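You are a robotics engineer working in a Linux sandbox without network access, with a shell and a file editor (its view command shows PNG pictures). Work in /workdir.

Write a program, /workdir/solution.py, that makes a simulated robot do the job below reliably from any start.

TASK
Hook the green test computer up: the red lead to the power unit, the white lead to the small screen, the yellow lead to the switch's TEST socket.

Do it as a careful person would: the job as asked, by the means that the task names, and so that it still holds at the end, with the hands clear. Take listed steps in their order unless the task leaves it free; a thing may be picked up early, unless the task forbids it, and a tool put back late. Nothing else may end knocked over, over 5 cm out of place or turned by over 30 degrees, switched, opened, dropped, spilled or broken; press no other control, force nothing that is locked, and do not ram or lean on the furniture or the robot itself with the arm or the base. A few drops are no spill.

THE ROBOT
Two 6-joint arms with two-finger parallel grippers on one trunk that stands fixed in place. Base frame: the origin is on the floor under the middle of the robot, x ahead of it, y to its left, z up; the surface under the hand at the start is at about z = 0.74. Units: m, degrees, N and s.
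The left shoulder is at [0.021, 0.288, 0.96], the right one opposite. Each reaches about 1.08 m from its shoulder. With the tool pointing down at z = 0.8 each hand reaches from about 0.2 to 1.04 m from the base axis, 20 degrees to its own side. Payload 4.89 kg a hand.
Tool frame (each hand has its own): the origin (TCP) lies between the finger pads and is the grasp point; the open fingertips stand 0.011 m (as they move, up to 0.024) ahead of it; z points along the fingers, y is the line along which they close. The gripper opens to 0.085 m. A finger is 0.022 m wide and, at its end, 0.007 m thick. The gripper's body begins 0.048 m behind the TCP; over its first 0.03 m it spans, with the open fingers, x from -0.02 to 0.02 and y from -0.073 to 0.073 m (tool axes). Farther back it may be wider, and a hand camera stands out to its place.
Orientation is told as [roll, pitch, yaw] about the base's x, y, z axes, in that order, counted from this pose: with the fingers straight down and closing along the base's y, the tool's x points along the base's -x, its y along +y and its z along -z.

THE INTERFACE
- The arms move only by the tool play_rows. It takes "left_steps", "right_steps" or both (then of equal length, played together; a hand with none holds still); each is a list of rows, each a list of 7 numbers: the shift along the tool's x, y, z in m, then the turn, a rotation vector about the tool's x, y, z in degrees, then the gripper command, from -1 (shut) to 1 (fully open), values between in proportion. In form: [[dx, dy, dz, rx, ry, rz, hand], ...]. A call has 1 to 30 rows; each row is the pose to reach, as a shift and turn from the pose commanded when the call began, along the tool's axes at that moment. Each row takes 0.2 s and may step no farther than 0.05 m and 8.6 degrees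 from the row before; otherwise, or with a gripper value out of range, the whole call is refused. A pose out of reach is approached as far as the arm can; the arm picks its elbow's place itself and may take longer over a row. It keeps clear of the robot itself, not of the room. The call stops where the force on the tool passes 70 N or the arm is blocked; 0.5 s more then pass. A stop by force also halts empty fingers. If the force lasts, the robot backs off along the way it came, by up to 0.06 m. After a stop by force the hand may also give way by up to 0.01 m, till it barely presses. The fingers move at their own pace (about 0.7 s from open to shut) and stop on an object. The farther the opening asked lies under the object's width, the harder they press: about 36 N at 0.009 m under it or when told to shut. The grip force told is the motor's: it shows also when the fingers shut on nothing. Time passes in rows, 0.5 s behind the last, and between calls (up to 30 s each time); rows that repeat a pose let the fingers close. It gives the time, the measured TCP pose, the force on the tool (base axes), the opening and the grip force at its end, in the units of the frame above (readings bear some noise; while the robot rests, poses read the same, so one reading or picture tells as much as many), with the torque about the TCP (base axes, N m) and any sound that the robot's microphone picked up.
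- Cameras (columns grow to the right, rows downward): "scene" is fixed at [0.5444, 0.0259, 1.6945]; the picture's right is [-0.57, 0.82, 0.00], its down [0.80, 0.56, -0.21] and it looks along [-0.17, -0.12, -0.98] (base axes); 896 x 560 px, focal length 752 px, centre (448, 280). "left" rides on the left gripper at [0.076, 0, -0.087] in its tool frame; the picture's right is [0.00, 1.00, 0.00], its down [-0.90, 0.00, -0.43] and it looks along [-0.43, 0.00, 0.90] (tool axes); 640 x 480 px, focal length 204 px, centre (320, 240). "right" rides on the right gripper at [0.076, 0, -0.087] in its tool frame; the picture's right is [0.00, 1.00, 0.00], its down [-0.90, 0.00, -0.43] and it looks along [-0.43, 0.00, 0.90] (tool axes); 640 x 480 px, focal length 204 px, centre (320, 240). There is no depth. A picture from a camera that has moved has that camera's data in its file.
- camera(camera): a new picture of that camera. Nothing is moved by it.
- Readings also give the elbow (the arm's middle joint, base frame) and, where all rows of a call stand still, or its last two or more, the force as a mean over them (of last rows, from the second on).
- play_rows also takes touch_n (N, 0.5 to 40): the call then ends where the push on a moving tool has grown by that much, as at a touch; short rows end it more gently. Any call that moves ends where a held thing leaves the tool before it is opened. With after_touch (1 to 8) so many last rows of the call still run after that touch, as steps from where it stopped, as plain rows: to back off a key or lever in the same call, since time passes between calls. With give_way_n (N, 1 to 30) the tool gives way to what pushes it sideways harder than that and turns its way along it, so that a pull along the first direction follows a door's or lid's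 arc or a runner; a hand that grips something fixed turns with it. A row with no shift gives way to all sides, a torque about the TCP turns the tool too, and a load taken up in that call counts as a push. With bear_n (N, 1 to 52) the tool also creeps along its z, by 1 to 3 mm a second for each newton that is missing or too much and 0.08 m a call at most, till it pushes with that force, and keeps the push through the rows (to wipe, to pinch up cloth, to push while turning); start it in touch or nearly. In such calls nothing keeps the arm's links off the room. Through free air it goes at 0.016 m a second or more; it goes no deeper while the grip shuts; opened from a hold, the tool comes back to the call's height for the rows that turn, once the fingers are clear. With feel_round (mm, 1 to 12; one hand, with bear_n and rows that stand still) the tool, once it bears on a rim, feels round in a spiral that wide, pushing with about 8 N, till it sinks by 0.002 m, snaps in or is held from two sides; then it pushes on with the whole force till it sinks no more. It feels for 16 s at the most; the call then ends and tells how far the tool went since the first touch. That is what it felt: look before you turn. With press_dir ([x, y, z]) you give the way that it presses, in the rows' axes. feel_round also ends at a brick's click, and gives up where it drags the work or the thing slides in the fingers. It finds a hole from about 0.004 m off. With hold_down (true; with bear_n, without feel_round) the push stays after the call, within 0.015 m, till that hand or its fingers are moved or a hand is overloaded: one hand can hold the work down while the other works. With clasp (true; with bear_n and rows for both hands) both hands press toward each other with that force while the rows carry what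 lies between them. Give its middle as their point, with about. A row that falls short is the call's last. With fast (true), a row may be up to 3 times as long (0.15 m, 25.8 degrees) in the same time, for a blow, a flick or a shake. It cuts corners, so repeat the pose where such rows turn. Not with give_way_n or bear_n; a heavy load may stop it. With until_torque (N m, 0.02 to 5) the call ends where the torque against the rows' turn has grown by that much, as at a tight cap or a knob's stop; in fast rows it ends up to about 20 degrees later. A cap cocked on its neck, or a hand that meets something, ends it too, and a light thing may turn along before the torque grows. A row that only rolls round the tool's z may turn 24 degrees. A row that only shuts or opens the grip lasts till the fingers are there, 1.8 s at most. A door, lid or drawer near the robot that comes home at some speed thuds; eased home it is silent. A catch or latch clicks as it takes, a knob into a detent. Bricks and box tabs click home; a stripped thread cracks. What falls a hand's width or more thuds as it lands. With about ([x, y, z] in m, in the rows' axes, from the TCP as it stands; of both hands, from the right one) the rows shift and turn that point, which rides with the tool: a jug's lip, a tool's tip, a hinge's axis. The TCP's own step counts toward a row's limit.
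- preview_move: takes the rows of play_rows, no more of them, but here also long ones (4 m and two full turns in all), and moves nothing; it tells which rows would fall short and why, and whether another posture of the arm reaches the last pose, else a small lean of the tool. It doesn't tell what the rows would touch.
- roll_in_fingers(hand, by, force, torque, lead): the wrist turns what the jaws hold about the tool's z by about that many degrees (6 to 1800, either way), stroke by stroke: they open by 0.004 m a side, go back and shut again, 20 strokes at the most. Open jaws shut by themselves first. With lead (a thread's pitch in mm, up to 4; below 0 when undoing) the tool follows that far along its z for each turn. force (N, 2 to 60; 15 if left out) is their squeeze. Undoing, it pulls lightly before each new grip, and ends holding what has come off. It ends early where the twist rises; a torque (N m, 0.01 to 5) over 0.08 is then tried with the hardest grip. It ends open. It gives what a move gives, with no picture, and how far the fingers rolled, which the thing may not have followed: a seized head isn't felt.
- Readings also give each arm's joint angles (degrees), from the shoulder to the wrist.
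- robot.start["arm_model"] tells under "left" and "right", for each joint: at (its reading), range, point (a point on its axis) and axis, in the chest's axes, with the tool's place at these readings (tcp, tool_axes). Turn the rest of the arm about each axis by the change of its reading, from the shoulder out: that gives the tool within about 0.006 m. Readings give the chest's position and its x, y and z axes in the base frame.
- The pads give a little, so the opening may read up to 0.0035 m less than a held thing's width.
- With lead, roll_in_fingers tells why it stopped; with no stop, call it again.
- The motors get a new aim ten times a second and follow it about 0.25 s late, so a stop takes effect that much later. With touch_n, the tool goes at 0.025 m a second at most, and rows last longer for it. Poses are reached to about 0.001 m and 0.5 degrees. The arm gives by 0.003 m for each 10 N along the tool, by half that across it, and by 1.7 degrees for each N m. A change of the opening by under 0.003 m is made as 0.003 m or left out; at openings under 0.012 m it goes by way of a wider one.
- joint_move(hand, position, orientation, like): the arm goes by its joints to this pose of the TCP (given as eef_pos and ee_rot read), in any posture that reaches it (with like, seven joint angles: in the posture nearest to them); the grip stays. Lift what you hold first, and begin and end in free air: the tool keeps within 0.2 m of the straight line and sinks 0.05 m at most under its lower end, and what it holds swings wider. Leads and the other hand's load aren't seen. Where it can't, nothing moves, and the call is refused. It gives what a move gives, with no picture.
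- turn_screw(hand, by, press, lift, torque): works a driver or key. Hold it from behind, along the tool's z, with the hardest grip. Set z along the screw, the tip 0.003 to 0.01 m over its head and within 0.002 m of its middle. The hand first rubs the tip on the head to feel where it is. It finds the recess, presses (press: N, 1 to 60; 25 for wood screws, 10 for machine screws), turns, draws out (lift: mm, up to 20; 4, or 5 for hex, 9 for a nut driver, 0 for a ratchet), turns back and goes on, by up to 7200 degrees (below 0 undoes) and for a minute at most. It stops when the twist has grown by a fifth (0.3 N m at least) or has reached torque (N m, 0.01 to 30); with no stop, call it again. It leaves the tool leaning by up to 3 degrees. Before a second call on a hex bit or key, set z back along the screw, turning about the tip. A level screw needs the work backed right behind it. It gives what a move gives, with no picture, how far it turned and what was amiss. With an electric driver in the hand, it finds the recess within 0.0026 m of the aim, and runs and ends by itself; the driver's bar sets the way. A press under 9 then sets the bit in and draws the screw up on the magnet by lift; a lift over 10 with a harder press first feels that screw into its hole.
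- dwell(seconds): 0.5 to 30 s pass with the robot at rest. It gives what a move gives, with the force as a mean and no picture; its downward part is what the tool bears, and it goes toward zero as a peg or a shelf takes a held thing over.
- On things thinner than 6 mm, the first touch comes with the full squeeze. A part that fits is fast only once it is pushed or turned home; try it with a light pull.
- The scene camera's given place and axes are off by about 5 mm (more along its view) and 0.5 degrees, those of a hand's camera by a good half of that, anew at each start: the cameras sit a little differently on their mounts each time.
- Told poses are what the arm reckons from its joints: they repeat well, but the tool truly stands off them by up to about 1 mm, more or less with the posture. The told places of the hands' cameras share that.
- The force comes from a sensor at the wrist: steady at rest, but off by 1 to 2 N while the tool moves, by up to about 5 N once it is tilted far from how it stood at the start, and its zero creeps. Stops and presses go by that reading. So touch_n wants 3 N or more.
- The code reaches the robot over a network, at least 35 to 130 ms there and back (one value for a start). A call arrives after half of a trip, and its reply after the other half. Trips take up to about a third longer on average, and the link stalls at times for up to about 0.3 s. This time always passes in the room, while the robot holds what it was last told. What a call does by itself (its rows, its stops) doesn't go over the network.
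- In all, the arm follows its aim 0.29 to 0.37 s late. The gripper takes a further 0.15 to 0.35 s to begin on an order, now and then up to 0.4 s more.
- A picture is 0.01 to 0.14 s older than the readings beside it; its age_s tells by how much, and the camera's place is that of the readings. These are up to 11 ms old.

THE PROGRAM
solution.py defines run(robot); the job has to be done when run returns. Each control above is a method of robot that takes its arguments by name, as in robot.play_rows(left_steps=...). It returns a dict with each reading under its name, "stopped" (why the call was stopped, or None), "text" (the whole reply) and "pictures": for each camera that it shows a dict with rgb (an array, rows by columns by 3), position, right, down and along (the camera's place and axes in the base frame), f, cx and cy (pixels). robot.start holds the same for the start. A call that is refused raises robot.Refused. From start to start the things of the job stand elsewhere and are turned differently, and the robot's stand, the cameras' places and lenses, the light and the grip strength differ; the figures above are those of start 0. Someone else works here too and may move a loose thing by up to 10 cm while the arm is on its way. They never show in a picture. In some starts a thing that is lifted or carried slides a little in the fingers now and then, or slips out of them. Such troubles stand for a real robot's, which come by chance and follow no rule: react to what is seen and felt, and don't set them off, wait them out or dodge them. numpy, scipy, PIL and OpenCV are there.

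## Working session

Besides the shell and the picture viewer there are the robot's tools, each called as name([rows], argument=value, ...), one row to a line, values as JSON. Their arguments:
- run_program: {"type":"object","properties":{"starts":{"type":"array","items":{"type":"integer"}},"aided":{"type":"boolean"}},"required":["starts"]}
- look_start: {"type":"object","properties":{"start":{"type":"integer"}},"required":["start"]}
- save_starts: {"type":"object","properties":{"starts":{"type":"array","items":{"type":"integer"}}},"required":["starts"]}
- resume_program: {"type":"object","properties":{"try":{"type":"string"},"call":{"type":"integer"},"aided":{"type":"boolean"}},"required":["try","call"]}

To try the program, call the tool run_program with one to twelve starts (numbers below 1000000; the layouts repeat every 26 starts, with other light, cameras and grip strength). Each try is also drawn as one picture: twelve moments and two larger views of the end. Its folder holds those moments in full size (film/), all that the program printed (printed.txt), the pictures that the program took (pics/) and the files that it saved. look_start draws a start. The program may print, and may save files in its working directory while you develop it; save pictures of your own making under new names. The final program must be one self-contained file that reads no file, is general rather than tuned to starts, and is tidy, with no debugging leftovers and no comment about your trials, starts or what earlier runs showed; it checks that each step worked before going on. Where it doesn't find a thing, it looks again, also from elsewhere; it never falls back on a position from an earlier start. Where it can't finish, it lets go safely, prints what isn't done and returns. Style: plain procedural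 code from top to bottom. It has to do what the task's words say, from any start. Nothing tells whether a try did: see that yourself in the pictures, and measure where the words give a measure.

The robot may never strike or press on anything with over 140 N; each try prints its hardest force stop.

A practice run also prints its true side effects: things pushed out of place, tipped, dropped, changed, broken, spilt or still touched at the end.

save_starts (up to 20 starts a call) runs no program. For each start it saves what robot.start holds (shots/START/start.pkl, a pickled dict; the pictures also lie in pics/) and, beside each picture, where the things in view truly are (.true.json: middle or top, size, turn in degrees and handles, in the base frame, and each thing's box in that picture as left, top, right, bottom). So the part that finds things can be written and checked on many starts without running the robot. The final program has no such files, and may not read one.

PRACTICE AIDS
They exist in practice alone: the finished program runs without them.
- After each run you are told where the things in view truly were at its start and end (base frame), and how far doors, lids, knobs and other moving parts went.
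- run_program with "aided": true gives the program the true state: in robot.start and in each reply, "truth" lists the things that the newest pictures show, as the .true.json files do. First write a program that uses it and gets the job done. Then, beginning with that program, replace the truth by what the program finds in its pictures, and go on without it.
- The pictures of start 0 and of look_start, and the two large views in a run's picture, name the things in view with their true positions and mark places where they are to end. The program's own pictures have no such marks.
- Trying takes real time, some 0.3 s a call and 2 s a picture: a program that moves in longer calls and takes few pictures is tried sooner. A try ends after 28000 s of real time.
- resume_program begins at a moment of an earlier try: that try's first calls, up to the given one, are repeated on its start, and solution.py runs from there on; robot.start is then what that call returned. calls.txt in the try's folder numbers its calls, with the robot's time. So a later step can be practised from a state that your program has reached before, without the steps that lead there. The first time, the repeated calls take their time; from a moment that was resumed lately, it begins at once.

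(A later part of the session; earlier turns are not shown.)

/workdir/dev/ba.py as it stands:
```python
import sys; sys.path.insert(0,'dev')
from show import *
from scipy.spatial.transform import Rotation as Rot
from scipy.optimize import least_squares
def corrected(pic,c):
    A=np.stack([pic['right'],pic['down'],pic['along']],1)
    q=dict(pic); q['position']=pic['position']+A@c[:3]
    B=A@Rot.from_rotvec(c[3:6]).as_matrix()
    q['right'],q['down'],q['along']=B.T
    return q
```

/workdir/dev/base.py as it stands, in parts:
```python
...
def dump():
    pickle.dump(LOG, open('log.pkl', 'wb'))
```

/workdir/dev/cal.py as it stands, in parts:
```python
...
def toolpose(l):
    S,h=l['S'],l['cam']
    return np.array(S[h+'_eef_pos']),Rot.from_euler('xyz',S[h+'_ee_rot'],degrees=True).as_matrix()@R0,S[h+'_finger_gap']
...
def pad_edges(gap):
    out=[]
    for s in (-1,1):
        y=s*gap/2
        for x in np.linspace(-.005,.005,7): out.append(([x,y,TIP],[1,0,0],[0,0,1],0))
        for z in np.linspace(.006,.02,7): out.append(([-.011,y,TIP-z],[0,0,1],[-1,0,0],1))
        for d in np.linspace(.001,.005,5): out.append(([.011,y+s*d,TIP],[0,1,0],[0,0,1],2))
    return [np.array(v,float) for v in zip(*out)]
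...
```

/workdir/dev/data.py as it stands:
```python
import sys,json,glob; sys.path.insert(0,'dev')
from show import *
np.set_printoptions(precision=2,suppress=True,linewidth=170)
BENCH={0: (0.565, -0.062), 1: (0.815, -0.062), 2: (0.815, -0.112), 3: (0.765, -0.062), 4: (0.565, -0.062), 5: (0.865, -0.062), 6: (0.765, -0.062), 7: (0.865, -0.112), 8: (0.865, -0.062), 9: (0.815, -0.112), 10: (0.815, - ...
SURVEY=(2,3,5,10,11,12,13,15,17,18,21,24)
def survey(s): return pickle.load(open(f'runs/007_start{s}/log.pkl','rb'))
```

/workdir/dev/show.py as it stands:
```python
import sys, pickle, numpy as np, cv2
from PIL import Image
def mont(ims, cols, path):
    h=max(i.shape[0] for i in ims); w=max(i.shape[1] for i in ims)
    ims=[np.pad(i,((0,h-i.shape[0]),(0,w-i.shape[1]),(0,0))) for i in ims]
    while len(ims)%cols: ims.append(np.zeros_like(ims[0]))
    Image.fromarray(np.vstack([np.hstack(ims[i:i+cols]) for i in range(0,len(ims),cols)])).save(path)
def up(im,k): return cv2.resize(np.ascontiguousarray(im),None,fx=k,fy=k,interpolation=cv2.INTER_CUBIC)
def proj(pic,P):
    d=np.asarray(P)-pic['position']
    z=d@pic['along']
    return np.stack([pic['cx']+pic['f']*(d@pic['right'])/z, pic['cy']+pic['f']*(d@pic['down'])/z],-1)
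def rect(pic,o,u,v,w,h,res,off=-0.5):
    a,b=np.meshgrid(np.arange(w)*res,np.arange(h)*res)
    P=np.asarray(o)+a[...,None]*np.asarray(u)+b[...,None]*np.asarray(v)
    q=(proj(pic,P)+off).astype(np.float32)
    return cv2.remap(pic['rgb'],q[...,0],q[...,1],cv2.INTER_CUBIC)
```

View /workdir/tmp/a.png

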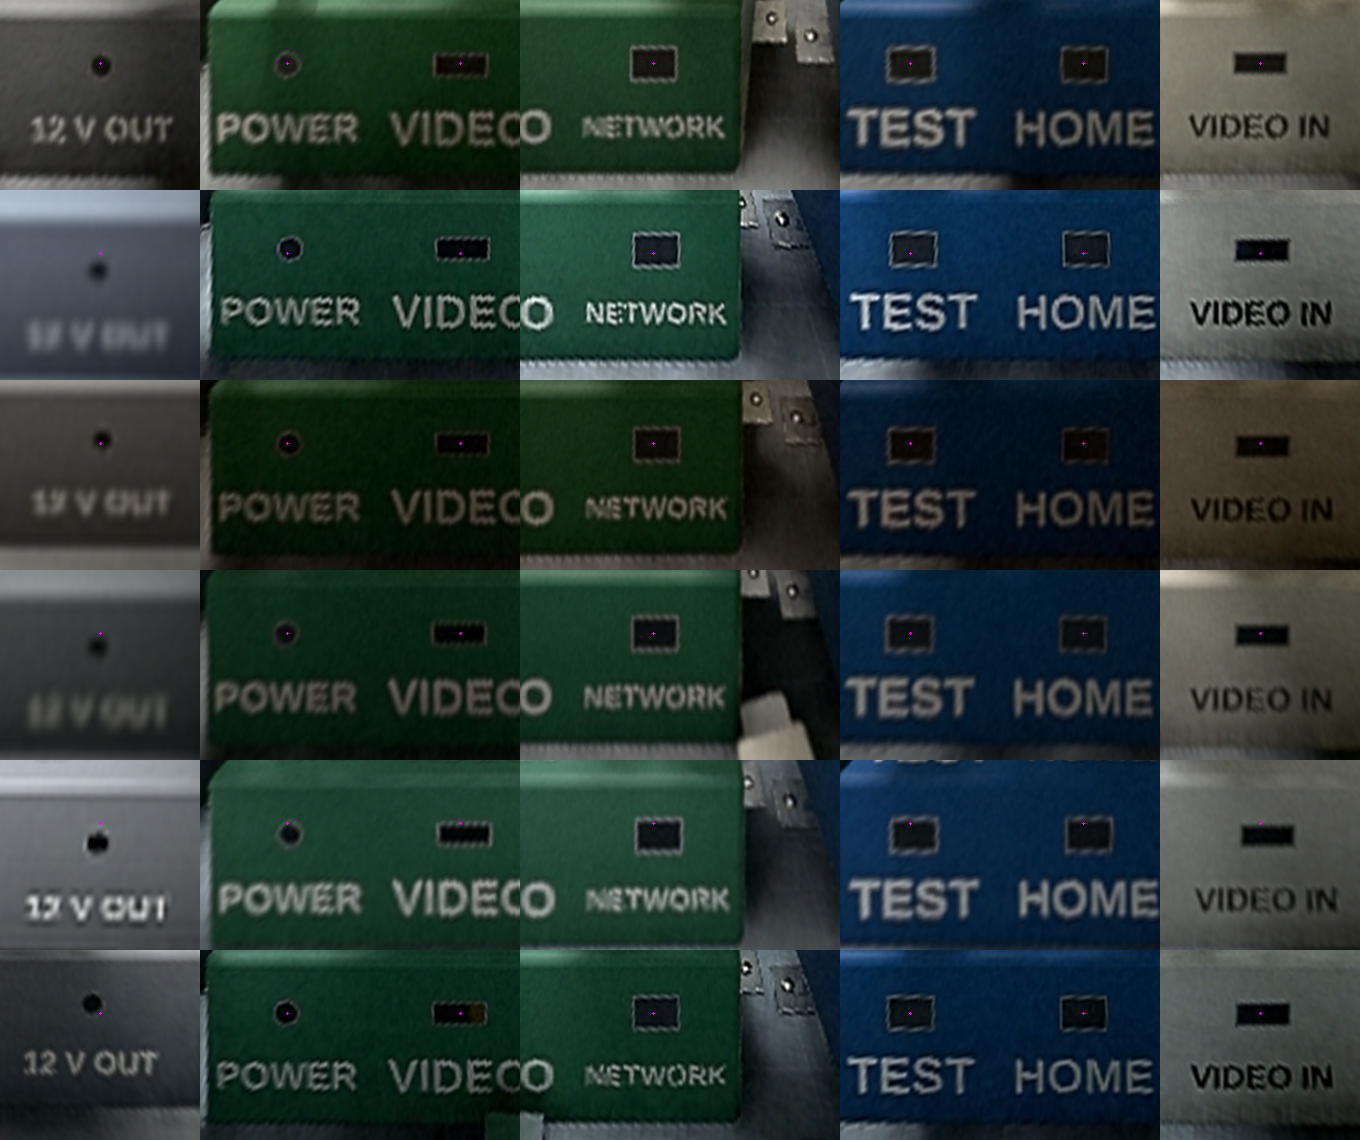

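```bash
cd /workdir; cat > dev/sock.py <<'E'
import sys; sys.path.insert(0,'dev')
from data import *
from ba import corrected
RES=.00025
SHAPES={'round':(.0072,.0072),'flat':(.0168,.0072),'square':(.0146,.0108)}
def outline(kind,grow):
    w,h=SHAPES[kind]
    a,b=np.meshgrid(np.arange(-56,57)*RES,np.arange(-44,45)*RES)
    d=np.hypot(a,b)-w/2 if kind=='round' else np.maximum(abs(a)-w/2,abs(b)-h/2)
    return np.clip((grow-d)/RES+.5,0,1).astype(np.float32)
def sockets_in(pic,xf,yc,half=.085,z0=.776,dbg=None):
    w=int(2*half/RES); h=160
    o=np.array([xf,yc+half,z0+.02])
    im=rect(pic,o,[0,-1,0],[0,0,-1],w,h,RES).astype(np.float32)
    found=[]
    maps=[]
    for kind in SHAPES:
        inner=outline(kind,-.0006); ring=outline(kind,.0036)-outline(kind,.0012)
        mi=cv2.filter2D(im,-1,inner/inner.sum()); mo=cv2.filter2D(im,-1,ring/ring.sum())
        vo=np.maximum(cv2.filter2D(im*im,-1,ring/ring.sum())-mo*mo,0).sum(2)
        sc=np.linalg.norm(mi-mo,axis=2)/(np.sqrt(vo)+3+.04*np.linalg.norm(mo,axis=2))
        maps.append((sc,mo))
    best=np.max([m[0] for m in maps],0)
    best[:44]=0;best[-44:]=0;best[:,:56]=0;best[:,-56:]=0
    while best.max()>1.2:
        r,c=np.unravel_index(np.argmax(best),best.shape)
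        k=int(np.argmax([m[0][r,c] for m in maps])); kind=list(SHAPES)[k]
        face=maps[k][1][r,c]; s=best[r,c]
        best[:,max(0,c-80):c+80]=0
        # centre: point symmetry
        patch=im[max(0,r-44):r+45,c-56:c+57]
        patch=cv2.GaussianBlur(patch,(0,0),1.5)
        W,H=SHAPES[kind]; a,b=int(W/2/RES)+8,int(H/2/RES)+8
        t=patch[44-b:45+b,56-a:57+a][::-1,::-1].copy()
        m=12
        cc=cv2.matchTemplate(patch[44-b-m:45+b+m,56-a-m:57+a+m],t,cv2.TM_CCOEFF_NORMED)
        i,j=np.unravel_index(np.argmax(cc),cc.shape)
        P=o+np.array([0,-(c+(j-m)/2)*RES,-(r+(i-m)/2)*RES])
        P0=o+np.array([0,-(c)*RES,-(r)*RES])
        found.append((kind,face,s,P,cc.max(),P0))
    return found
OFF={'psu':.152,'power':.052,'video':0,'net':-.052,'test':-.138,'home':-.19,'screen':-.288}
KIND=dict(psu='round',power='round',video='flat',net='square',test='square',home='square',screen='flat')
if __name__=='__main__':
    C=pickle.load(open('tmp/cal.pkl','rb'))
    OBS={}
    for s in SURVEY:
        L=survey(s); xf,yv=BENCH[s]; txt=''
        for i,l in enumerate(L):
            if l['tag'] not in('tilt','vert'): continue
            pic=corrected(l['pic'],C[s,l['cam']])
            yc=pic['position'][1]+(xf-pic['position'][0])*pic['along'][1]/pic['along'][0]
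            for kind,face,sc,P,cc,P0 in sockets_in(pic,xf,yc):
                n=min(OFF,key=lambda n:abs(P[1]-yv-OFF[n]))
                ok=abs(P[1]-yv-OFF[n])<.004 and KIND[n]==kind
                txt+=' %s%.1f/%.2f'%(n[:3] if ok else 'BAD(%d,%s,%.3f,%.3f)'%(i,kind,P[1]-yv,P[2]),sc,cc)
                if ok: OBS.setdefault((s,l['cam']),[]).append((i,n,proj(pic,P),sc,cc,proj(pic,P0)))
            txt+=' |'
        print(s,txt)
    pickle.dump(OBS,open('tmp/obs.pkl','wb'))
E
time python3 dev/sock.py
```

```text
2  net2.8/0.97 vid2.1/0.84 pow1.9/0.90 | tes3.7/0.97 net2.0/0.96 BAD(3,round,-0.100,0.781)1.4/0.29 | tes3.2/0.96 hom3.0/0.91 BAD(4,round,-0.224,0.780)1.2/0.13 | scr5.3/0.95 | scr6.2/0.98 BAD(6,round,-0.249,0.772)1.4/0.38 BAD(6,round,-0.366,0.770)1.4/0.38 | hom3.8/0.95 tes3.2/0.96 BAD(7,round,-0.099,0.770)1.4/0.40 BAD(7,round,-0.228,0.786)1.2/0.85 | net2.2/0.83 BAD(8,round,-0.109,0.769)1.6/0.54 BAD(8,round,0.021,0.770)1.6/0.77 BAD(8,round,-0.087,0.787)1.2/0.14 | vid2.3/0.91 pow2.0/0.91 BAD(9,round,-0.032,0.769)1.6/0.73 BAD(9,round,0.079,0.782)1.5/0.70 | psu4.5/0.95 BAD(18,round,0.193,0.786)1.2/0.04 | pow3.2/0.86 psu2.5/0.67 | psu4.6/0.90 BAD(20,round,0.067,0.769)1.7/0.81 BAD(20,square,0.096,0.777)1.2/0.78 |
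3  vid3.5/0.95 net3.2/0.96 pow2.9/0.93 BAD(2,round,0.078,0.773)1.2/0.27 | tes4.6/0.97 net3.0/0.97 BAD(3,round,-0.094,0.783)1.5/0.30 | hom3.8/0.92 tes3.5/0.89 BAD(4,round,-0.220,0.784)1.5/0.36 | scr4.1/0.90 | scr6.5/0.99 BAD(6,round,-0.237,0.782)1.8/0.74 BAD(6,round,-0.349,0.784)1.4/0.37 | tes3.5/0.98 BAD(7,round,-0.086,0.780)2.0/0.77 BAD(7,flat,-0.192,0.777)1.6/0.62 BAD(7,round,-0.109,0.786)1.4/0.44 | net3.2/0.93 vid2.4/0.90 BAD(8,round,-0.091,0.781)1.7/0.71 BAD(8,round,0.026,0.782)1.7/0.74 | pow2.7/0.92 BAD(9,round,0.103,0.782)1.9/0.77 BAD(9,round,-0.014,0.782)1.7/0.69 | psu4.6/0.94 BAD(16,round,0.229,0.767)1.3/0.95 | pow3.7/0.94 psu3.1/0.90 | psu5.1/0.97 BAD(18,round,0.084,0.779)1.8/0.74 BAD(18,round,0.210,0.780)1.5/0.50 BAD(18,round,0.113,0.770)1.2/0.76 |
5  vid3.7/0.96 net3.2/0.95 pow3.0/0.93 | tes4.9/0.96 net3.0/0.96 BAD(3,round,-0.094,0.782)1.6/0.28 | hom3.8/0.94 tes2.7/0.91 BAD(4,round,-0.220,0.784)2.1/0.53 | scr4.2/0.90 | scr8.9/1.00 | hom4.1/0.98 tes3.5/0.78 | net3.1/0.87 vid2.2/0.96 | vid3.5/0.97 pow2.9/0.94 | psu5.5/0.94 BAD(17,round,0.228,0.766)1.3/0.94 | pow5.1/0.95 psu4.5/0.90 BAD(18,round,0.096,0.787)1.5/0.43 | psu5.6/0.93 BAD(19,round,0.217,0.773)1.3/0.95 BAD(19,round,0.092,0.787)1.2/0.34 |
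10  vid3.8/0.95 net3.5/0.87 pow3.2/0.90 | tes4.9/0.97 net2.5/0.96 BAD(3,round,-0.087,0.784)1.2/0.27 | hom4.2/0.93 tes3.4/0.94 BAD(4,square,-0.221,0.781)1.5/0.54 | scr5.7/0.97 BAD(5,round,-0.249,0.782)1.6/0.48 | scr6.3/0.99 BAD(6,round,-0.370,0.779)1.4/0.54 BAD(6,round,-0.235,0.768)1.3/0.57 | tes3.6/0.97 BAD(7,flat,-0.188,0.776)1.6/0.47 BAD(7,square,-0.109,0.783)1.2/0.66 | net3.8/0.97 vid2.2/0.94 | pow3.9/0.94 BAD(9,round,0.003,0.776)1.6/0.72 | psu6.4/0.96 | pow5.5/0.97 psu4.9/0.94 BAD(18,round,0.096,0.783)1.5/0.75 | psu6.4/0.97 BAD(19,round,0.190,0.782)1.2/0.58 |
11  vid3.7/0.94 net3.7/0.96 pow2.0/0.91 | tes4.4/0.94 net3.0/0.98 BAD(3,round,-0.093,0.784)2.3/0.45 | tes4.2/0.86 hom3.1/0.93 BAD(4,round,-0.219,0.785)2.2/0.58 | scr4.6/0.93 | scr7.3/0.99 | hom3.8/0.96 tes2.8/0.74 | net2.6/0.87 vid2.1/0.76 | vid3.7/0.95 pow2.1/0.91 | psu3.9/0.93 BAD(16,round,0.229,0.769)1.4/0.96 BAD(16,round,0.112,0.774)1.3/0.65 | pow4.4/0.89 psu4.0/0.97 | psu5.4/0.96 BAD(18,round,0.218,0.774)1.3/0.95 |
12  pow4.2/0.95 vid4.1/0.95 BAD(2,round,0.078,0.776)1.3/0.46 | tes4.2/0.97 net2.7/0.97 | hom3.1/0.92 tes2.8/0.88 BAD(4,round,-0.218,0.782)2.3/0.58 | scr6.7/0.98 BAD(5,round,-0.246,0.782)1.4/0.37 | scr6.3/0.97 BAD(6,round,-0.222,0.776)1.8/0.73 BAD(6,round,-0.339,0.777)1.4/0.28 | tes2.8/0.94 BAD(7,round,-0.073,0.777)1.6/0.63 BAD(7,round,-0.188,0.777)1.3/0.42 | net4.1/0.98 pow2.7/0.87 vid2.0/0.94 BAD(8,round,-0.083,0.775)1.7/0.64 | pow4.4/0.93 BAD(9,round,-0.005,0.777)1.7/0.68 BAD(9,round,0.117,0.777)1.3/0.42 | psu4.0/0.91 BAD(17,round,0.201,0.781)1.5/0.31 BAD(17,round,0.232,0.767)1.2/0.82 | psu3.9/0.94 pow3.3/0.95 BAD(18,round,0.100,0.783)1.7/0.23 | psu5.5/0.97 BAD(19,round,0.094,0.772)1.7/0.82 |
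13  pow2.6/0.85 vid2.3/0.91 | tes3.5/0.96 net2.4/0.96 | hom3.3/0.87 tes3.0/0.88 BAD(4,round,-0.220,0.780)1.8/0.45 | scr5.1/0.96 BAD(5,round,-0.246,0.784)1.6/0.54 | scr5.5/0.98 | tes3.4/0.91 BAD(7,round,-0.111,0.782)1.4/0.31 | net2.0/0.81 vid2.0/0.88 | pow2.4/0.90 BAD(9,round,0.002,0.776)1.3/0.54 | psu4.9/0.96 BAD(17,round,0.225,0.786)1.2/0.93 | psu4.0/0.96 pow3.7/0.96 BAD(18,round,0.098,0.784)1.9/0.70 | psu5.3/0.96 BAD(19,round,0.090,0.768)1.2/0.71 BAD(19,round,0.207,0.769)1.2/0.54 |
15  net3.7/0.98 vid3.2/0.95 pow2.9/0.88 | tes4.6/0.96 net2.2/0.92 | hom3.8/0.92 tes3.7/0.98 BAD(4,square,-0.221,0.778)1.3/0.39 | scr5.7/0.97 | scr6.6/0.98 | hom4.2/0.97 tes3.4/0.97 BAD(7,round,-0.107,0.782)1.4/0.53 | net3.1/0.91 BAD(8,round,-0.001,0.771)1.2/0.58 | vid3.7/0.98 pow2.9/0.93 BAD(9,round,0.082,0.783)1.2/0.63 | psu6.7/0.98 BAD(18,round,0.194,0.781)1.2/0.16 | psu4.9/0.93 pow4.8/0.96 BAD(19,round,0.082,0.783)1.4/0.31 | psu5.5/0.96 BAD(20,round,0.191,0.769)1.4/0.64 |
17  vid3.3/0.96 pow2.6/0.82 net2.2/0.95 | tes4.1/0.98 net2.6/0.97 BAD(3,round,-0.093,0.785)1.6/0.28 | hom3.3/0.95 tes2.7/0.86 BAD(4,round,-0.219,0.784)2.2/0.50 | scr4.0/0.89 BAD(5,round,-0.248,0.783)1.2/0.17 | scr7.4/0.99 BAD(6,round,-0.234,0.787)1.5/0.45 BAD(6,round,-0.361,0.776)1.3/0.68 | tes3.3/0.96 BAD(7,flat,-0.190,0.775)2.8/0.95 BAD(7,round,-0.083,0.787)1.8/0.72 | net3.0/0.94 vid2.2/0.93 BAD(8,round,-0.084,0.787)1.7/0.74 BAD(8,round,0.028,0.787)1.6/0.70 | vid3.0/0.97 pow2.8/0.89 BAD(9,round,0.107,0.786)2.0/0.80 | psu4.1/0.94 BAD(17,round,0.230,0.766)1.3/0.96 | pow3.7/0.94 psu3.5/0.95 BAD(18,round,0.099,0.787)1.5/0.39 | psu5.1/0.97 BAD(19,round,0.094,0.783)1.8/0.83 BAD(19,round,0.221,0.770)1.3/0.96 |
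18  vid3.6/0.93 net3.3/0.94 pow2.9/0.87 | tes4.1/0.95 net2.9/0.98 BAD(3,round,-0.094,0.783)1.7/0.23 | hom3.0/0.89 tes2.4/0.87 BAD(4,round,-0.219,0.783)1.8/0.48 | scr4.0/0.90 | scr7.0/0.97 BAD(6,round,-0.235,0.784)1.8/0.67 BAD(6,round,-0.346,0.787)1.4/0.38 | tes2.8/0.94 BAD(7,flat,-0.191,0.775)2.0/0.90 BAD(7,round,-0.085,0.783)1.9/0.77 | net3.3/0.91 vid1.9/0.93 BAD(8,round,0.026,0.786)1.7/0.74 BAD(8,round,-0.090,0.784)1.4/0.62 | pow2.7/0.91 BAD(9,round,0.105,0.782)1.8/0.76 BAD(9,round,0.002,0.775)1.7/0.68 | psu4.9/0.96 BAD(18,round,0.113,0.778)1.3/0.41 BAD(18,round,0.226,0.776)1.2/0.89 | pow4.6/0.94 psu3.2/0.92 BAD(19,round,0.097,0.786)1.7/0.47 | psu5.6/0.97 BAD(20,round,0.089,0.784)2.0/0.78 BAD(20,round,0.191,0.785)1.4/0.66 BAD(20,round,0.214,0.779)1.2/0.96 |
21  vid4.1/0.96 pow3.9/0.96 | tes4.1/0.99 net3.0/0.97 BAD(3,round,-0.091,0.781)1.3/0.33 | hom3.3/0.95 tes3.1/0.96 BAD(4,round,-0.220,0.780)2.3/0.63 | scr6.2/0.98 BAD(5,round,-0.247,0.778)1.4/0.36 | scr6.5/0.98 BAD(6,round,-0.226,0.777)1.9/0.72 BAD(6,round,-0.337,0.780)1.6/0.50 | tes3.0/0.94 BAD(7,round,-0.111,0.785)1.7/0.47 BAD(7,flat,-0.192,0.770)1.5/0.73 BAD(7,round,-0.076,0.778)1.5/0.62 | net3.4/0.93 vid2.5/0.96 BAD(8,round,-0.081,0.780)1.8/0.81 BAD(8,round,0.035,0.780)1.6/0.75 | pow3.6/0.96 BAD(9,round,-0.004,0.779)1.5/0.56 BAD(9,square,0.082,0.786)1.2/0.29 | psu9.0/0.98 BAD(17,round,0.203,0.785)1.3/0.21 BAD(17,round,0.230,0.771)1.2/0.90 | psu8.0/0.98 pow6.1/0.98 BAD(18,round,0.100,0.784)1.8/0.31 | psu8.7/0.97 BAD(19,round,0.096,0.779)1.9/0.78 BAD(19,round,0.222,0.768)1.5/0.91 |
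24  pow4.3/0.90 vid3.6/0.81 BAD(2,round,0.079,0.775)1.3/0.43 | tes4.0/0.92 net2.1/0.92 | hom3.2/0.89 tes2.7/0.84 BAD(4,round,-0.218,0.780)2.1/0.53 | scr6.2/0.97 BAD(5,round,-0.248,0.766)1.2/0.69 | scr6.1/0.98 | tes3.3/0.92 BAD(7,square,-0.106,0.786)1.3/0.66 | net3.2/0.94 vid2.2/0.88 | pow4.1/0.92 | psu4.5/0.91 | psu4.0/0.88 BAD(17,round,0.056,0.778)3.9/0.95 BAD(17,round,0.104,0.787)1.9/0.28 | psu5.2/0.94 BAD(18,round,0.100,0.768)1.4/0.67 |
real	0m30.117s
user	0m29.651s
sys	0m0.900s
```

```bash
cd /workdir; cat > dev/t.py <<'E'
import sys; sys.path.insert(0,'dev')
from data import *
from ba import corrected
from sock import OFF
from cal import toolpose
from scipy.optimize import least_squares
OBS=pickle.load(open('tmp/obs.pkl','rb'))
C={}; F=[]; G=[]
for s in SURVEY:
    L=survey(s); xf,yv=BENCH[s]
    O=[o for o in OBS[s,'right'] if o[4]>.84 and o[3]>2]
    def res(c):
        return np.concatenate([(proj(corrected(L[i]['pic'],c),[xf+c[6],yv+OFF[n]+c[7],.776+c[8]])-q)/.3 for i,n,q,*_ in O]+[c[:3]/.004,c[3:6]/.005,c[6:]/.0005])
    r=least_squares(res,np.zeros(9),x_scale=.001,loss='soft_l1'); c=r.x; C[s]=c
    print(s,c*1000,'rms px %.2f'%(np.std(r.fun[:-9])*.3),len(O))
    V=[(l['pic'],*toolpose(l)) for l in L if l['cam']=='right' and l['tag'] in ('over','plug')]
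    pic=dict(V[0][0])
    pic['position']=np.mean([R.T@(v['position']-p) for v,p,R,g in V],0)
    for k in ('right','down','along'): pic[k]=np.mean([R.T@v[k] for v,p,R,g in V],0)
    pic=corrected(pic,c)
    pic['rgb']=np.max([v[0]['rgb'] for v in V],0)
    g=V[0][3]
    a=[rect(pic,[.02,sg*g/2,.02],[-1,0,0],[0,0,-1],200,250,.0002) for sg in(-1,1)]
    a+=[rect(pic,[.011,sg*(g/2-.008),.02],[0,sg,0],[0,0,-1],120,250,.0002) for sg in(-1,1)]
    im=np.hstack(a).astype(float); F.append(np.clip(im/np.percentile(im,90),0,1))
pickle.dump(C,open('tmp/cal_true.pkl','wb'))
ims=[np.mean(F,0)]+F[:3]
out=[]
for im in ims:
    im=(im**.8*255).astype(np.uint8).copy()
    for x0 in (0,200): cv2.rectangle(im,(x0+45,45),(x0+155,232),(255,0,0),1)
    for x0 in (400,520): cv2.rectangle(im,(x0+40,45),(x0+77,232),(255,0,0),1)
    out.append(im)
mont(out,2,'tmp/a.png')
E
python3 dev/t.py
```

```text
2 [-1.1   1.49 -2.48 -0.39 -0.64 -1.33  0.22 -0.3  -0.14] rms px 0.17 11
3 [ 0.9   1.01 -2.42 -0.6  -2.2   2.1  -1.09  0.67 -0.07] rms px 0.14 13
5 [-0.25  0.22 -4.71  3.12 -0.73  2.19  0.28 -0.36 -0.44] rms px 0.16 14
10 [-2.38 -1.69  3.66 -0.49 -1.66 -2.68  0.1  -0.17  0.01] rms px 0.16 13
11 [ 2.44  0.4  -2.45 -1.81 -3.69  0.46 -1.29  0.33 -0.14] rms px 0.17 12
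12 [ 4.33 -1.   -2.97  0.13 -4.2  -0.13  0.1   0.03  0.14] rms px 0.23 13
13 [ 0.13  1.65  0.88  0.02 -0.06  4.08 -0.29 -0.22 -0.05] rms px 0.17 10
15 [ 3.49 -1.13  1.48 -0.91 -0.79 -0.97 -1.11  0.   -0.02] rms px 0.15 14
17 [-0.98  1.1   0.34 -2.87 -1.47  2.15 -1.4   0.16  0.03] rms px 0.16 13
18 [ 1.17  1.26  2.89  0.93 -3.17  4.3  -1.26  0.58 -0.31] rms px 0.29 12
21 [-0.2   0.34 -8.8   1.15 -1.88  1.51 -0.85 -0.81 -0.57] rms px 0.21 12
24 [ 0.22  2.68  0.05 -0.02  0.53  1.43 -1.   -0.16 -0.13] rms px 0.16 10
```

View /workdir/tmp/a.png

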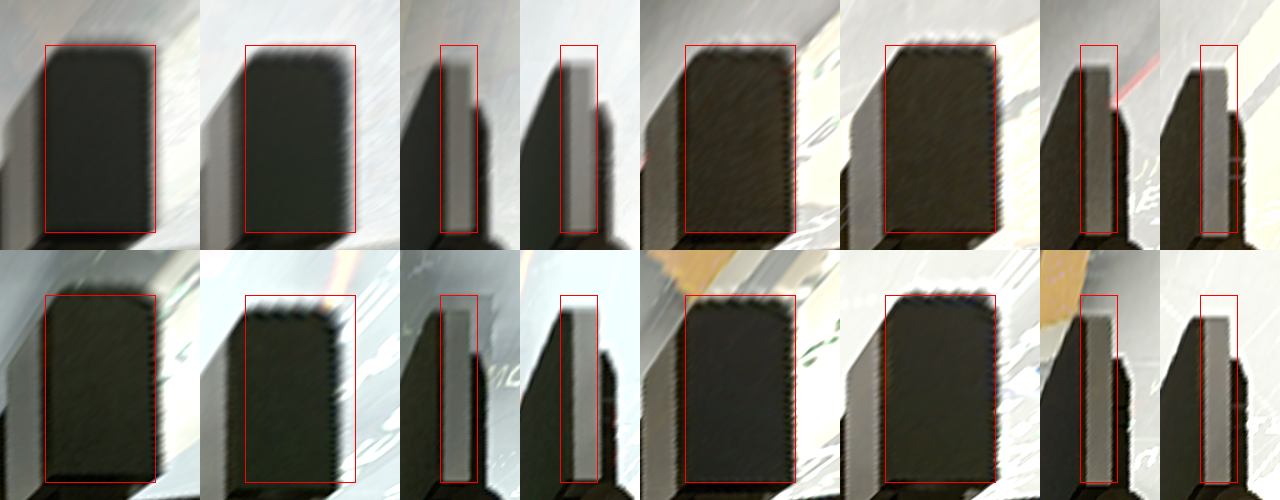

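```bash
cd /workdir; sed -i 's/out.append((\[.011,y+s\*d,TIP\]/out.append(([.0100,y+s*d,TIP-.0022]/' dev/cal.py; python3 dev/cal.py | cut -c1-130
cat > dev/t.py <<'E'
import sys; sys.path.insert(0,'dev')
from data import *
from ba import corrected
from sock import OFF
from scipy.optimize import least_squares
OBS=pickle.load(open('tmp/obs.pkl','rb')); C=pickle.load(open('tmp/cal.pkl','rb'))
A=[]
for s in SURVEY:
  for h in('right','left'):
    L=survey(s); xf,yv=BENCH[s]
    O=[o for o in OBS[s,h] if o[4]>.84 and o[3]>2]
    names=sorted({o[1] for o in O},key=lambda n:-OFF[n]); 
    def res(c):
        return np.concatenate([(proj(corrected(L[i]['pic'],C[s,h]),[xf+c[0],yv+OFF[n]+c[2+names.index(n)],.776+c[1]])-q)/.3 for i,n,q,*_ in O])
    r=least_squares(res,np.zeros(2+len(names)),x_scale=.001,loss='soft_l1'); c=r.x
    print(s,h,'x,z',c[:2]*1000,'y',c[2:]*1000,'rms px %.2f'%(np.std(r.fun)*.3)); A.append([c[0],c[1],np.mean(c[2:])])
print(np.mean(A,0)*1000,np.std(A,0)*1000)
E
python3 dev/t.py
```

```text
  res by kind [-0.04  0.07  0.01] [0.07 0.08 0.1 ] 2 right [-0.82  1.04 -2.69  0.02 -1.14 -2.5 ]
  res by kind [-0.1  0.1  0.1] [0.14 0.11 0.17] 2 left [-0.18  1.94  3.    1.28  1.98 -1.6 ]
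  res by kind [-0.07  0.08  0.09] [0.12 0.07 0.21] 3 right [-0.1   1.65 -1.69 -0.13  0.26  6.26]
  res by kind [-0.16  0.17  0.18] [0.12 0.08 0.23] 3 left [ 2.73  4.11  0.29  1.18 -1.26  2.01]
  res by kind [-0.01  0.01  0.01] [0.11 0.08 0.08] 5 right [-0.42 -0.38 -4.76  0.29  1.2   1.42]
  res by kind [-0.07  0.09  0.07] [0.11 0.1  0.05] 5 left [-0.97  0.96  2.46  0.79  0.97  6.95]
  res by kind [-0.06  0.11  0.1 ] [0.1  0.09 0.23] 10 right [-2.53 -1.77  4.    1.89  0.54 -2.95]
  res by kind [-0.07  0.07  0.01] [0.09 0.07 0.14] 10 left [-1.9  -0.2   3.37  1.56  0.23  3.42]
  res by kind [0.   0.02 0.01] [0.09 0.11 0.07] 11 right [ 1.92  1.36 -1.99 -0.02 -0.97 -3.79]
  res by kind [-0.12  0.16  0.12] [0.08 0.09 0.15] 11 left [-1.4   1.62 -0.67  0.63 -0.01 -5.25]
  res by kind [-0.05 -0.    0.02] [0.13 0.08 0.12] 12 right [ 2.76 -0.49 -3.58 -0.56  0.93 -2.79]
  res by kind [-0.11  0.16  0.08] [0.06 0.09 0.14] 12 left [-1.5   0.95 -1.13  0.55 -0.97  0.12]
  res by kind [-0.05  0.07  0.07] [0.09 0.06 0.1 ] 13 right [-0.43  1.65  1.19  0.67  0.67  1.75]
  res by kind [-0.14  0.15  0.08] [0.09 0.06 0.14] 13 left [-0.1   1.71 -5.33  0.42  1.6   0.06]
  res by kind [-0.06  0.07  0.01] [0.07 0.09 0.15] 15 right [ 3.36 -0.58  2.32  1.18  1.46 -1.62]
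  res by kind [-0.05  0.02  0.03] [0.1  0.07 0.08] 15 left [-1.07  0.13  7.44  0.53 -1.87 -6.85]
  res by kind [-0.09  0.12  0.09] [0.1  0.1  0.16] 17 right [-1.75  2.32  1.36  0.82  1.49  1.54]
  res by kind [-0.11  0.16  0.09] [0.06 0.06 0.16] 17 left [-0.5   3.2   0.19  1.05 -0.37 -2.56]
  res by kind [-0.11  0.11  0.08] [0.12 0.06 0.12] 18 right [-0.22  1.15  3.68  1.57  0.65  4.35]
  res by kind [-0.12  0.12  0.12] [0.1  0.06 0.11] 18 left [-2.15 -0.29 -0.28  1.09 -1.   -1.03]
  res by kind [-0.08  0.05 -0.  ] [0.07 0.07 0.2 ] 21 right [-0.32  0.7  -7.99 -0.28 -1.44 -1.08]
  res by kind [ 0.02 -0.05 -0.07] [0.13 0.13 0.2 ] 21 left [-1.98  1.97 -1.31 -0.87  1.65  4.61]
  res by kind [-0.02  0.06 -0.02] [0.1  0.09 0.06] 24 right [ 0.06  3.28  0.67 -0.28  0.87  0.25]
  res by kind [-0.07  0.11  0.06] [0.09 0.08 0.18] 24 left [ 1.74 -0.41 -2.04  0.89  0.69 -3.94]
2 right x,z [-0.08 -0.57] y [-0.26 -0.07  0.02 -0.18 -0.14] rms px 0.20
2 left x,z [-0.29 -0.1 ] y [-0.55 -0.54] rms px 0.12
3 right x,z [-0.51  0.23] y [-0.01  0.21  0.07  0.12  0.26 -0.23] rms px 0.37
3 left x,z [0.9  0.24] y [-0.33 -0.14] rms px 0.14
5 right x,z [ 0.25 -0.74] y [-0.24 -0.17 -0.27 -0.31 -0.41 -0.42] rms px 0.15
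5 left x,z [-0.43 -0.49] y [-0.22 -0.41] rms px 0.13
10 right x,z [-0.02 -0.49] y [-0.   -0.03  0.05 -0.03  0.05 -0.12] rms px 0.18
10 left x,z [-0.06  0.66] y [-0.45 -0.11] rms px 0.21
11 right x,z [-0.57  0.16] y [ 0.36  0.45  0.29 -0.02  0.22 -0.14] rms px 0.37
11 left x,z [-0.07 -0.36] y [-0.29 -0.21] rms px 0.22
12 right x,z [0.28 0.85] y [-0.57 -0.7  -0.72 -0.83 -0.95 -0.93] rms px 0.29
12 left x,z [-0.45 -0.78] y [-0.26  0.45] rms px 0.19
13 right x,z [-0.35 -0.14] y [-0.72 -0.67 -0.91 -0.67 -0.65 -0.6 ] rms px 0.19
13 left x,z [ 0.06 -0.45] y [-0.4  -0.01] rms px 0.12
15 right x,z [-0.68 -0.22] y [ 0.32  0.53  0.26  0.18  0.31 -0.17] rms px 0.25
15 left x,z [-0.41 -0.56] y [-0.25 -0.12] rms px 0.18
17 right x,z [-0.55  0.16] y [-0.18  0.13 -0.03 -0.22 -0.13 -0.37] rms px 0.43
17 left x,z [-0.08  0.26] y [-0.6   0.22] rms px 0.35
18 right x,z [-1.11 -0.8 ] y [-0.45 -0.13 -0.31 -0.13  0.19 -0.38] rms px 0.41
18 left x,z [-0.43  0.58] y [-0.26  0.02] rms px 0.13
21 right x,z [-0.19 -0.44] y [-0.54 -0.59 -1.07 -0.93 -1.   -1.21] rms px 0.27
21 left x,z [-1.03 -0.56] y [-0.45  0.02] rms px 0.22
24 right x,z [-0.66  0.36] y [-0.12 -0.44 -0.45 -0.21 -0.16 -0.28] rms px 0.22
24 left x,z [ 0.25 -0.18] y [-0.06] rms px 0.30
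[-0.26 -0.14 -0.23] [0.43 0.47 0.27]
```

```bash
cd /workdir; cat > dev/lead.py <<'E'
import sys; sys.path.insert(0,'dev')
from data import *
from ba import corrected
from scipy.ndimage import map_coordinates
PLUGS={'red':(.012,.012,.010),'white':(.020,.012,.009),'yellow':(.014,.013,.013)}
X0,X1,Y0,Y1=-.33,.09,-.47,.27
TOP=.012
def ramp(v,lo,hi): return np.clip((v-lo)/(hi-lo),0,1)
def topview(pic):
    x,y=np.meshgrid(np.arange(X0,X1,.001),np.arange(Y0,Y1,.001),indexing='ij')
    P=np.stack([x,y,np.full_like(x,TOP)],-1)
    q=(proj(pic,P)-.5).astype(np.float32)
    im=cv2.remap(pic['rgb'],q[...,0],q[...,1],cv2.INTER_CUBIC,borderMode=cv2.BORDER_REPLICATE).astype(np.float32)
    u,v=q[...,0],q[...,1]
    seen=((P-pic['position'])@pic['along']>.02)&(u>0)&(u<639)&(v>0)&((v<262)|((abs(u-320)<58)&(v<355)))
    im=cv2.GaussianBlur(im,(0,0),.7)
    mat=np.median(im[seen&(x<-.02)&(x>-.21)&(abs(y+.08)<.28)],0)
    im=im/mat+.03
    r,g,b=im.transpose(2,0,1)
    red=ramp((r-np.maximum(g,b))/r,.25,.5)*ramp(r,.15,.3)*ramp(g/r,.62,.5)
    yellow=ramp((np.minimum(r,g)-b)/np.maximum(r,g),.2,.4)*ramp(g/r,.5,.62)*ramp(g/r,1.15,1.0)*ramp(r,.2,.4)
    ground=cv2.morphologyEx(cv2.medianBlur(r,5),cv2.MORPH_CLOSE,np.ones((9,9)))
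    ground=cv2.morphologyEx(ground,cv2.MORPH_OPEN,cv2.getStructuringElement(cv2.MORPH_ELLIPSE,(35,35)))
    white=ramp(r/ground,1.06,1.26)*ramp(b/r,.55,.7)
    return dict(im=im,eye=pic['position'],seen=seen,red=red*seen,yellow=yellow*seen,white=white*seen)
if __name__=='__main__':
    C=pickle.load(open('tmp/cal.pkl','rb'))
    ims=[]
    for s,i in ((12,1),(13,1),(17,1),(2,1),(21,0),(24,1)):
        L=survey(s); xf,yv=BENCH[s]
        l=L[i]; pic=corrected(l['pic'],C[s,l['cam']]); pic['position']=pic['position']-[xf,yv,.74]
        V=topview(pic)
        m=np.stack([V['red']+V['yellow']+V['white'],V['yellow']+V['white'],V['white']+.2*~V['seen']],-1)
        ims+=[(np.clip(a,0,1)*255).astype(np.uint8)[60:400][::-1,::-1][:,:680] for a in (V['im']*.55,m)]
    mont(ims[:8],2,'tmp/a.png')
E
python3 dev/lead.py
```

```text
(no output)
```

View /workdir/tmp/a.png

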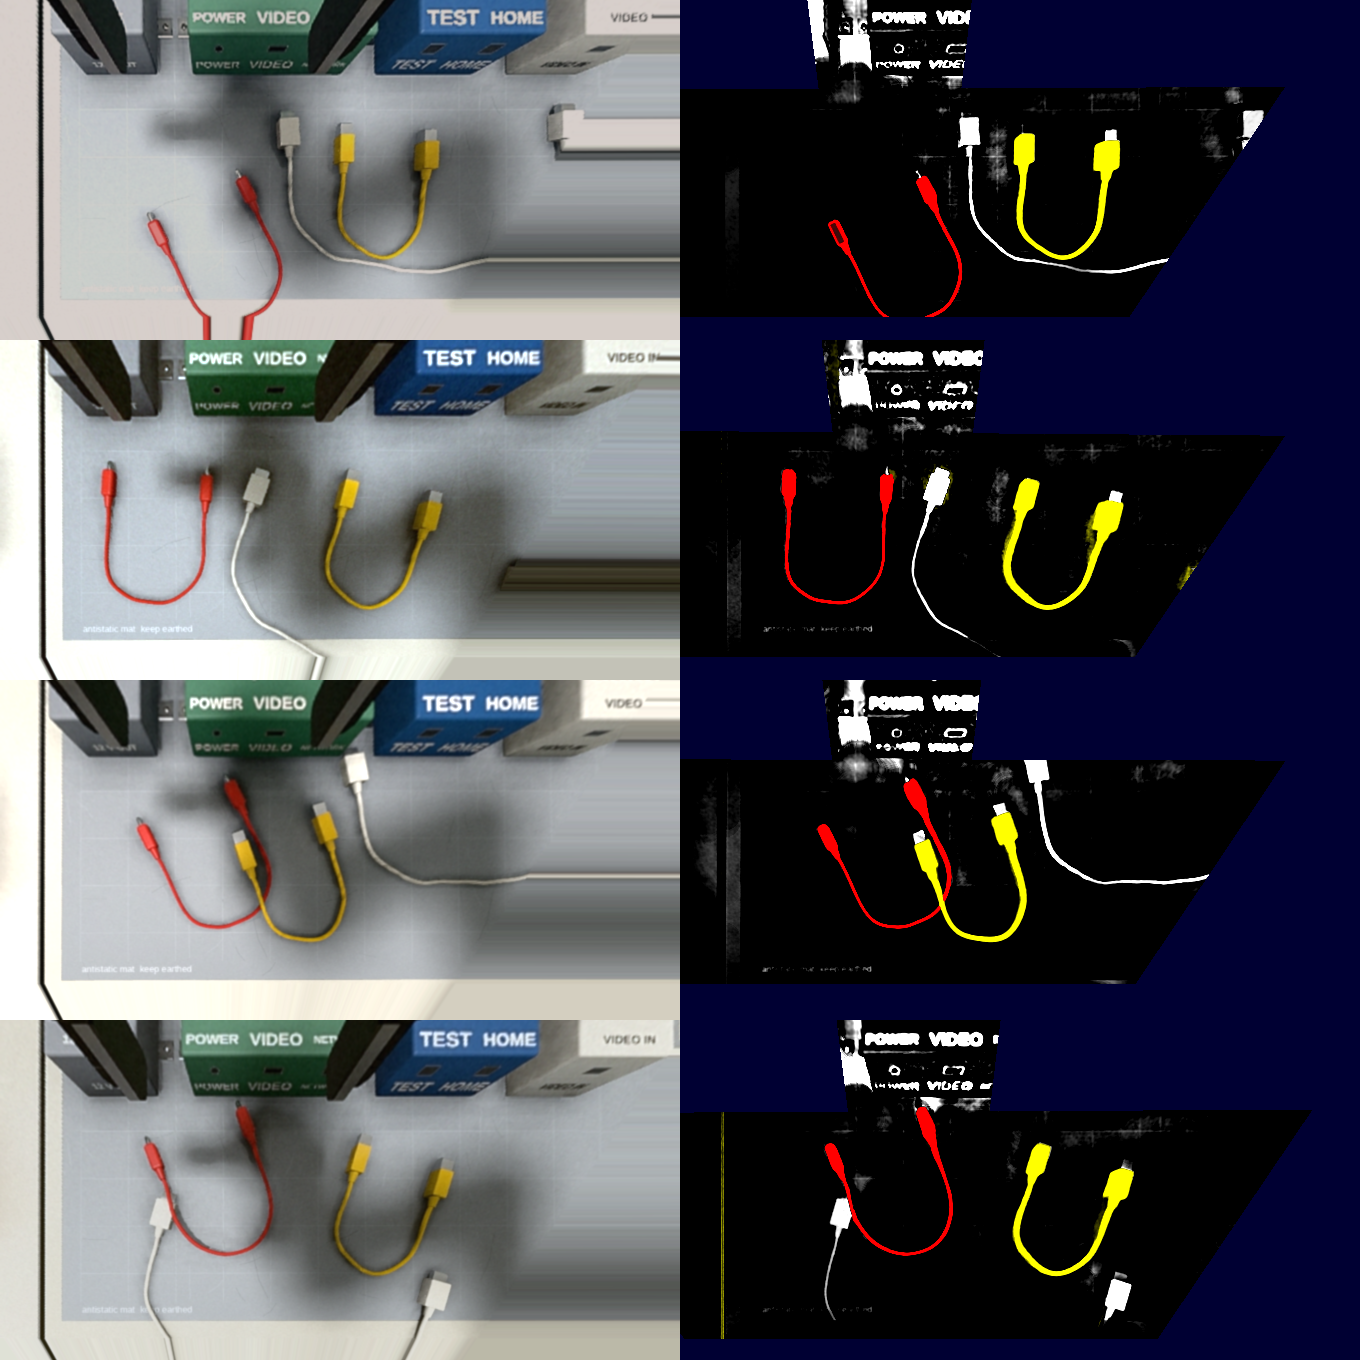

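```bash
cd /workdir; cat > dev/lead2.py <<'E'
import sys,time; sys.path.insert(0,'dev')
from lead import *
def sample(view,key,P):
    eye=view['eye']
    k=(eye[2]-TOP)/(eye[2]-P[...,2])
    i=(eye[0]+(P[...,0]-eye[0])*k-X0)*1000; j=(eye[1]+(P[...,1]-eye[1])*k-Y0)*1000
    return map_coordinates(view[key],[i,j],order=1,output=np.float32)
def grid(a,b): return np.stack(np.meshgrid(a,b),-1).reshape(-1,2)
def plug_score(view,colour,poses,lift=0.):
    w,h,tip=PLUGS[colour]; hw=w/2
    x,y,t=poses.T[:,:,None]; c,s=np.cos(t),np.sin(t)
    def mean(pts,z=None):
        a,b=pts.T
        P=[x+a*c-b*s,y+a*s+b*c]
        if z is None:
            ea=(view['eye'][0]-x)*c+(view['eye'][1]-y)*s; eb=-(view['eye'][0]-x)*s+(view['eye'][1]-y)*c
            z=np.where(((abs(b)>hw)&((eb-b)*b>0))|((abs(a)>.014)&((ea-a)*a>0)),0.002,h-.001)
        return sample(view,colour,np.stack(np.broadcast_arrays(*P,z+lift),-1)).mean(1)
    along=np.linspace(-.0125,.0125,8)
    body=mean(grid(along,np.linspace(-hw+.0015,hw-.0015,4)),h-.001)
    sides=mean(grid(along,[-hw-.0035,-hw-.0015,hw+.0015,hw+.0035]))
    back=mean(grid([-.017,-.020],[-hw-.001,hw+.001]))
    front=mean(grid([.016,.018],[-hw,hw]))
    beyond=mean(grid([.018+tip,.022+tip],[-.002,.002]),h/2)
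    stub=mean(grid(np.linspace(-.017,-.032,6),[0.]),.006)
    return body-.7*sides-.3*back-.3*front-.2*beyond+.4*(stub-1)
def fit(view,colour,x,y):
    pose=np.array([x,y,0.])
    for d,n,a in ((.009,7,np.radians(np.arange(-180,180,12))),(.003,7,np.radians(np.arange(-10,11,2.5))),(.001,7,np.radians(np.arange(-3,3.1,1)))):
        o=np.linspace(-d,d,n)
        poses=pose+np.stack(np.meshgrid(o,o,a),-1).reshape(-1,3)
        sc=plug_score(view,colour,poses)
        top=sc>sc.max()-.01
        pose=poses[np.argmax(sc)] if d>.005 else poses[top].mean(0)
    return pose,sc.max()
def plugs_in(view,colour):
    w=PLUGS[colour][0]
    k=int(w*1000)|1
    m=cv2.GaussianBlur(view[colour].astype(np.float32),(0,0),w*330)
    out=[]
    for _ in range(8):
        i,j=np.unravel_index(np.argmax(m),m.shape)
        if m[i,j]<.5: break
        cv2.circle(m,(int(j),int(i)),22,0,-1)
        pose,sc=fit(view,colour,X0+i/1000,Y0+j/1000)
        out.append((pose,sc))
    out.sort(key=lambda o:-o[1]); keep=[]
    for o in out:
        if all(np.hypot(*(o[0]-k[0])[:2])>.02 for k in keep): keep.append(o)
    return keep
if __name__=='__main__':
    C=pickle.load(open('tmp/cal.pkl','rb'))
    E={}; FP=[]; t0=time.time(); N=0
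    for s in SURVEY:
        L=survey(s); xf,yv=BENCH[s]
        T={tuple(t['centre']):t for l in L[:1]+L[1:2]+L[10:11] for t in l['truth'] if 'plug' in t['name']}
        for i,l in enumerate(L):
            if l['tag'] not in('over','plug'): continue
            pic=corrected(l['pic'],C[s,l['cam']]); pic['position']=pic['position']-[xf,yv,.74]
            V=topview(pic); N+=1
            for col in PLUGS:
                G=[]
                for t in T.values():
                    if col in t['name']:
                        a=np.radians(t['yaw']+90); p=np.array(t['centre'][:2])-[xf,yv]-PLUGS[col][2]/2*np.array([np.cos(a),np.sin(a)])
                        G.append(np.array([*p,a]))
                F=plugs_in(V,col)
                for g in G:
                    P=np.array([[g[0]+dx,g[1]+dy,.012] for dx in(-.03,.025) for dy in(-.02,.02)])
                    V['s']=V['seen'].astype(np.float32)
                    if sample(V,'s',P).min()<1: continue
                    m=[f for f in F if np.hypot(*(f[0]-g)[:2])<.008]
                    near=np.hypot(*(g[:2]-V['eye'][:2]))<.09 and l['tag']=='plug'
                    if not m: print('MISS',s,i,col,g); continue
                    d=m[0][0]-g; c,sn=np.cos(g[2]),np.sin(g[2])
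                    e=[1000*(d[0]*c+d[1]*sn),1000*(-d[0]*sn+d[1]*c),(np.degrees(d[2])+180)%360-180,m[0][1]]
                    E.setdefault((col,near),[]).append(e)
                    if abs(e[0])>3 or abs(e[2])>8 or e[3]<.5: print('off',s,i,col,near,np.array(e))
                for f in F:
                    if all(np.hypot(*(f[0]-g)[:2])>.012 for g in G) and f[1]>.3: FP.append((s,i,col,f[0],round(f[1],2)))
    for k,e in sorted(E.items()): print(k,len(e),np.mean(e,0),np.std(e,0),np.min(e,0)[3])
    for f in sorted(FP,key=lambda f:-f[4])[:12]: print('FP',f)
    print((time.time()-t0)/N)
E
python3 dev/lead2.py
```

```text
off 2 0 white False [ 5.82  0.62 -0.55  0.72]
off 2 1 red False [-3.19 -0.06  0.18  0.99]
MISS 2 11 red [-0.03  0.02  0.37]
MISS 2 12 white [-0.21 -0.17 -0.28]
MISS 2 12 yellow [-0.09 -0.17 -0.3 ]
MISS 2 14 white [-0.12  0.11 -0.3 ]
MISS 2 15 white [-0.12  0.11 -0.3 ]
off 2 16 red False [-3.59  0.56  1.6   0.93]
MISS 3 11 white [-0.2  -0.17 -0.37]
off 3 15 white False [5.58 0.28 2.4  0.94]
MISS 5 0 red [-0.05  0.03  0.45]
off 5 0 white False [0.36 2.88 7.17 0.49]
off 5 13 red False [-3.1  -2.02 -1.4   0.94]
off 5 14 white True [4.25 0.11 0.57 0.93]
MISS 10 0 red [-0.09  0.05  0.28]
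off 10 0 white False [ 7.08 -0.97 -4.63  0.83]
MISS 10 1 white [-0.06  0.09 -0.68]
MISS 11 0 red [-0.05  0.05  0.33]
off 11 0 white False [ -1.88   3.93 156.82   0.68]
MISS 11 1 white [-0.03  0.1  -0.26]
off 11 14 white False [   0.19    1.26 -179.      0.74]
off 11 15 red False [-3.01  0.5  -1.03  0.99]
MISS 12 0 white [-0.06 -0.02  0.05]
MISS 12 12 red [-0.12  0.02  0.45]
MISS 13 0 red [-0.08  0.06 -0.05]
off 13 1 white False [ 3.1   0.18 -0.32  0.95]
off 13 11 white True [ 3.13  0.28 -1.06  0.94]
off 13 14 red False [-3.4  -1.03 -2.17  0.87]
off 13 14 white True [ 3.81 -0.02  0.02  0.94]
MISS 15 0 white [-0.07 -0.2  -0.03]
off 15 16 red False [-3.19  1.64  4.5   0.94]
MISS 17 0 red [-0.04  0.03  0.45]
off 17 14 red False [-3.21  0.79  1.19  1.  ]
off 18 16 red False [-3.81  0.42  2.17  0.94]
MISS 24 0 red [-0.11  0.04  0.4 ]
MISS 24 11 white [-0.13 -0.17 -0.4 ]
off 24 15 white False [   0.81    1.02 -169.57    0.83]
('red', np.False_) 79 [-1.57 -0.69 -0.79  0.96] [1.18 1.42 1.71 0.04] 0.7395193576812744
('red', True) 26 [-0.81 -0.62 -0.69  0.98] [0.75 0.96 0.98 0.03] 0.8513638973236084
('white', False) 62 [ 0.39  0.4  -2.59  0.92] [ 1.65  0.8  37.05  0.11] 0.49460214376449585
('white', True) 24 [0.82 0.14 0.04 0.98] [1.38 0.4  0.83 0.03] 0.8688539862632751
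('yellow', np.False_) 101 [-0.68  0.04  0.57  0.92] [0.93 1.07 1.97 0.09] 0.5831800103187561
('yellow', True) 34 [-0.11 -0.19  0.26  0.95] [0.68 0.51 0.85 0.05] 0.7709076404571533
FP (2, 0, 'red', array([-0.08,  0.11, -2.49]), np.float32(0.96))
FP (2, 11, 'red', array([-0.04,  0.02, -2.57]), np.float32(0.96))
FP (17, 0, 'red', array([-0.1 ,  0.11, -2.44]), np.float32(0.95))
FP (3, 0, 'red', array([-0.05,  0.12, -2.72]), np.float32(0.94))
FP (11, 11, 'red', array([-0.06,  0.04, -2.61]), np.float32(0.94))
FP (15, 14, 'white', array([-0.02,  0.05, -1.56]), np.float32(0.94))
FP (17, 0, 'red', array([-0.05,  0.02, -2.48]), np.float32(0.94))
FP (5, 0, 'red', array([-0.11,  0.11, -2.41]), np.float32(0.93))
FP (5, 12, 'red', array([-0.11,  0.11, -2.47]), np.float32(0.93))
FP (11, 0, 'red', array([-0.06,  0.04, -2.58]), np.float32(0.93))
FP (2, 13, 'red', array([-0.08,  0.11, -2.54]), np.float32(0.92))
FP (24, 11, 'red', array([-0.13,  0.03, -2.54]), np.float32(0.92))
0.24563602109750113
```

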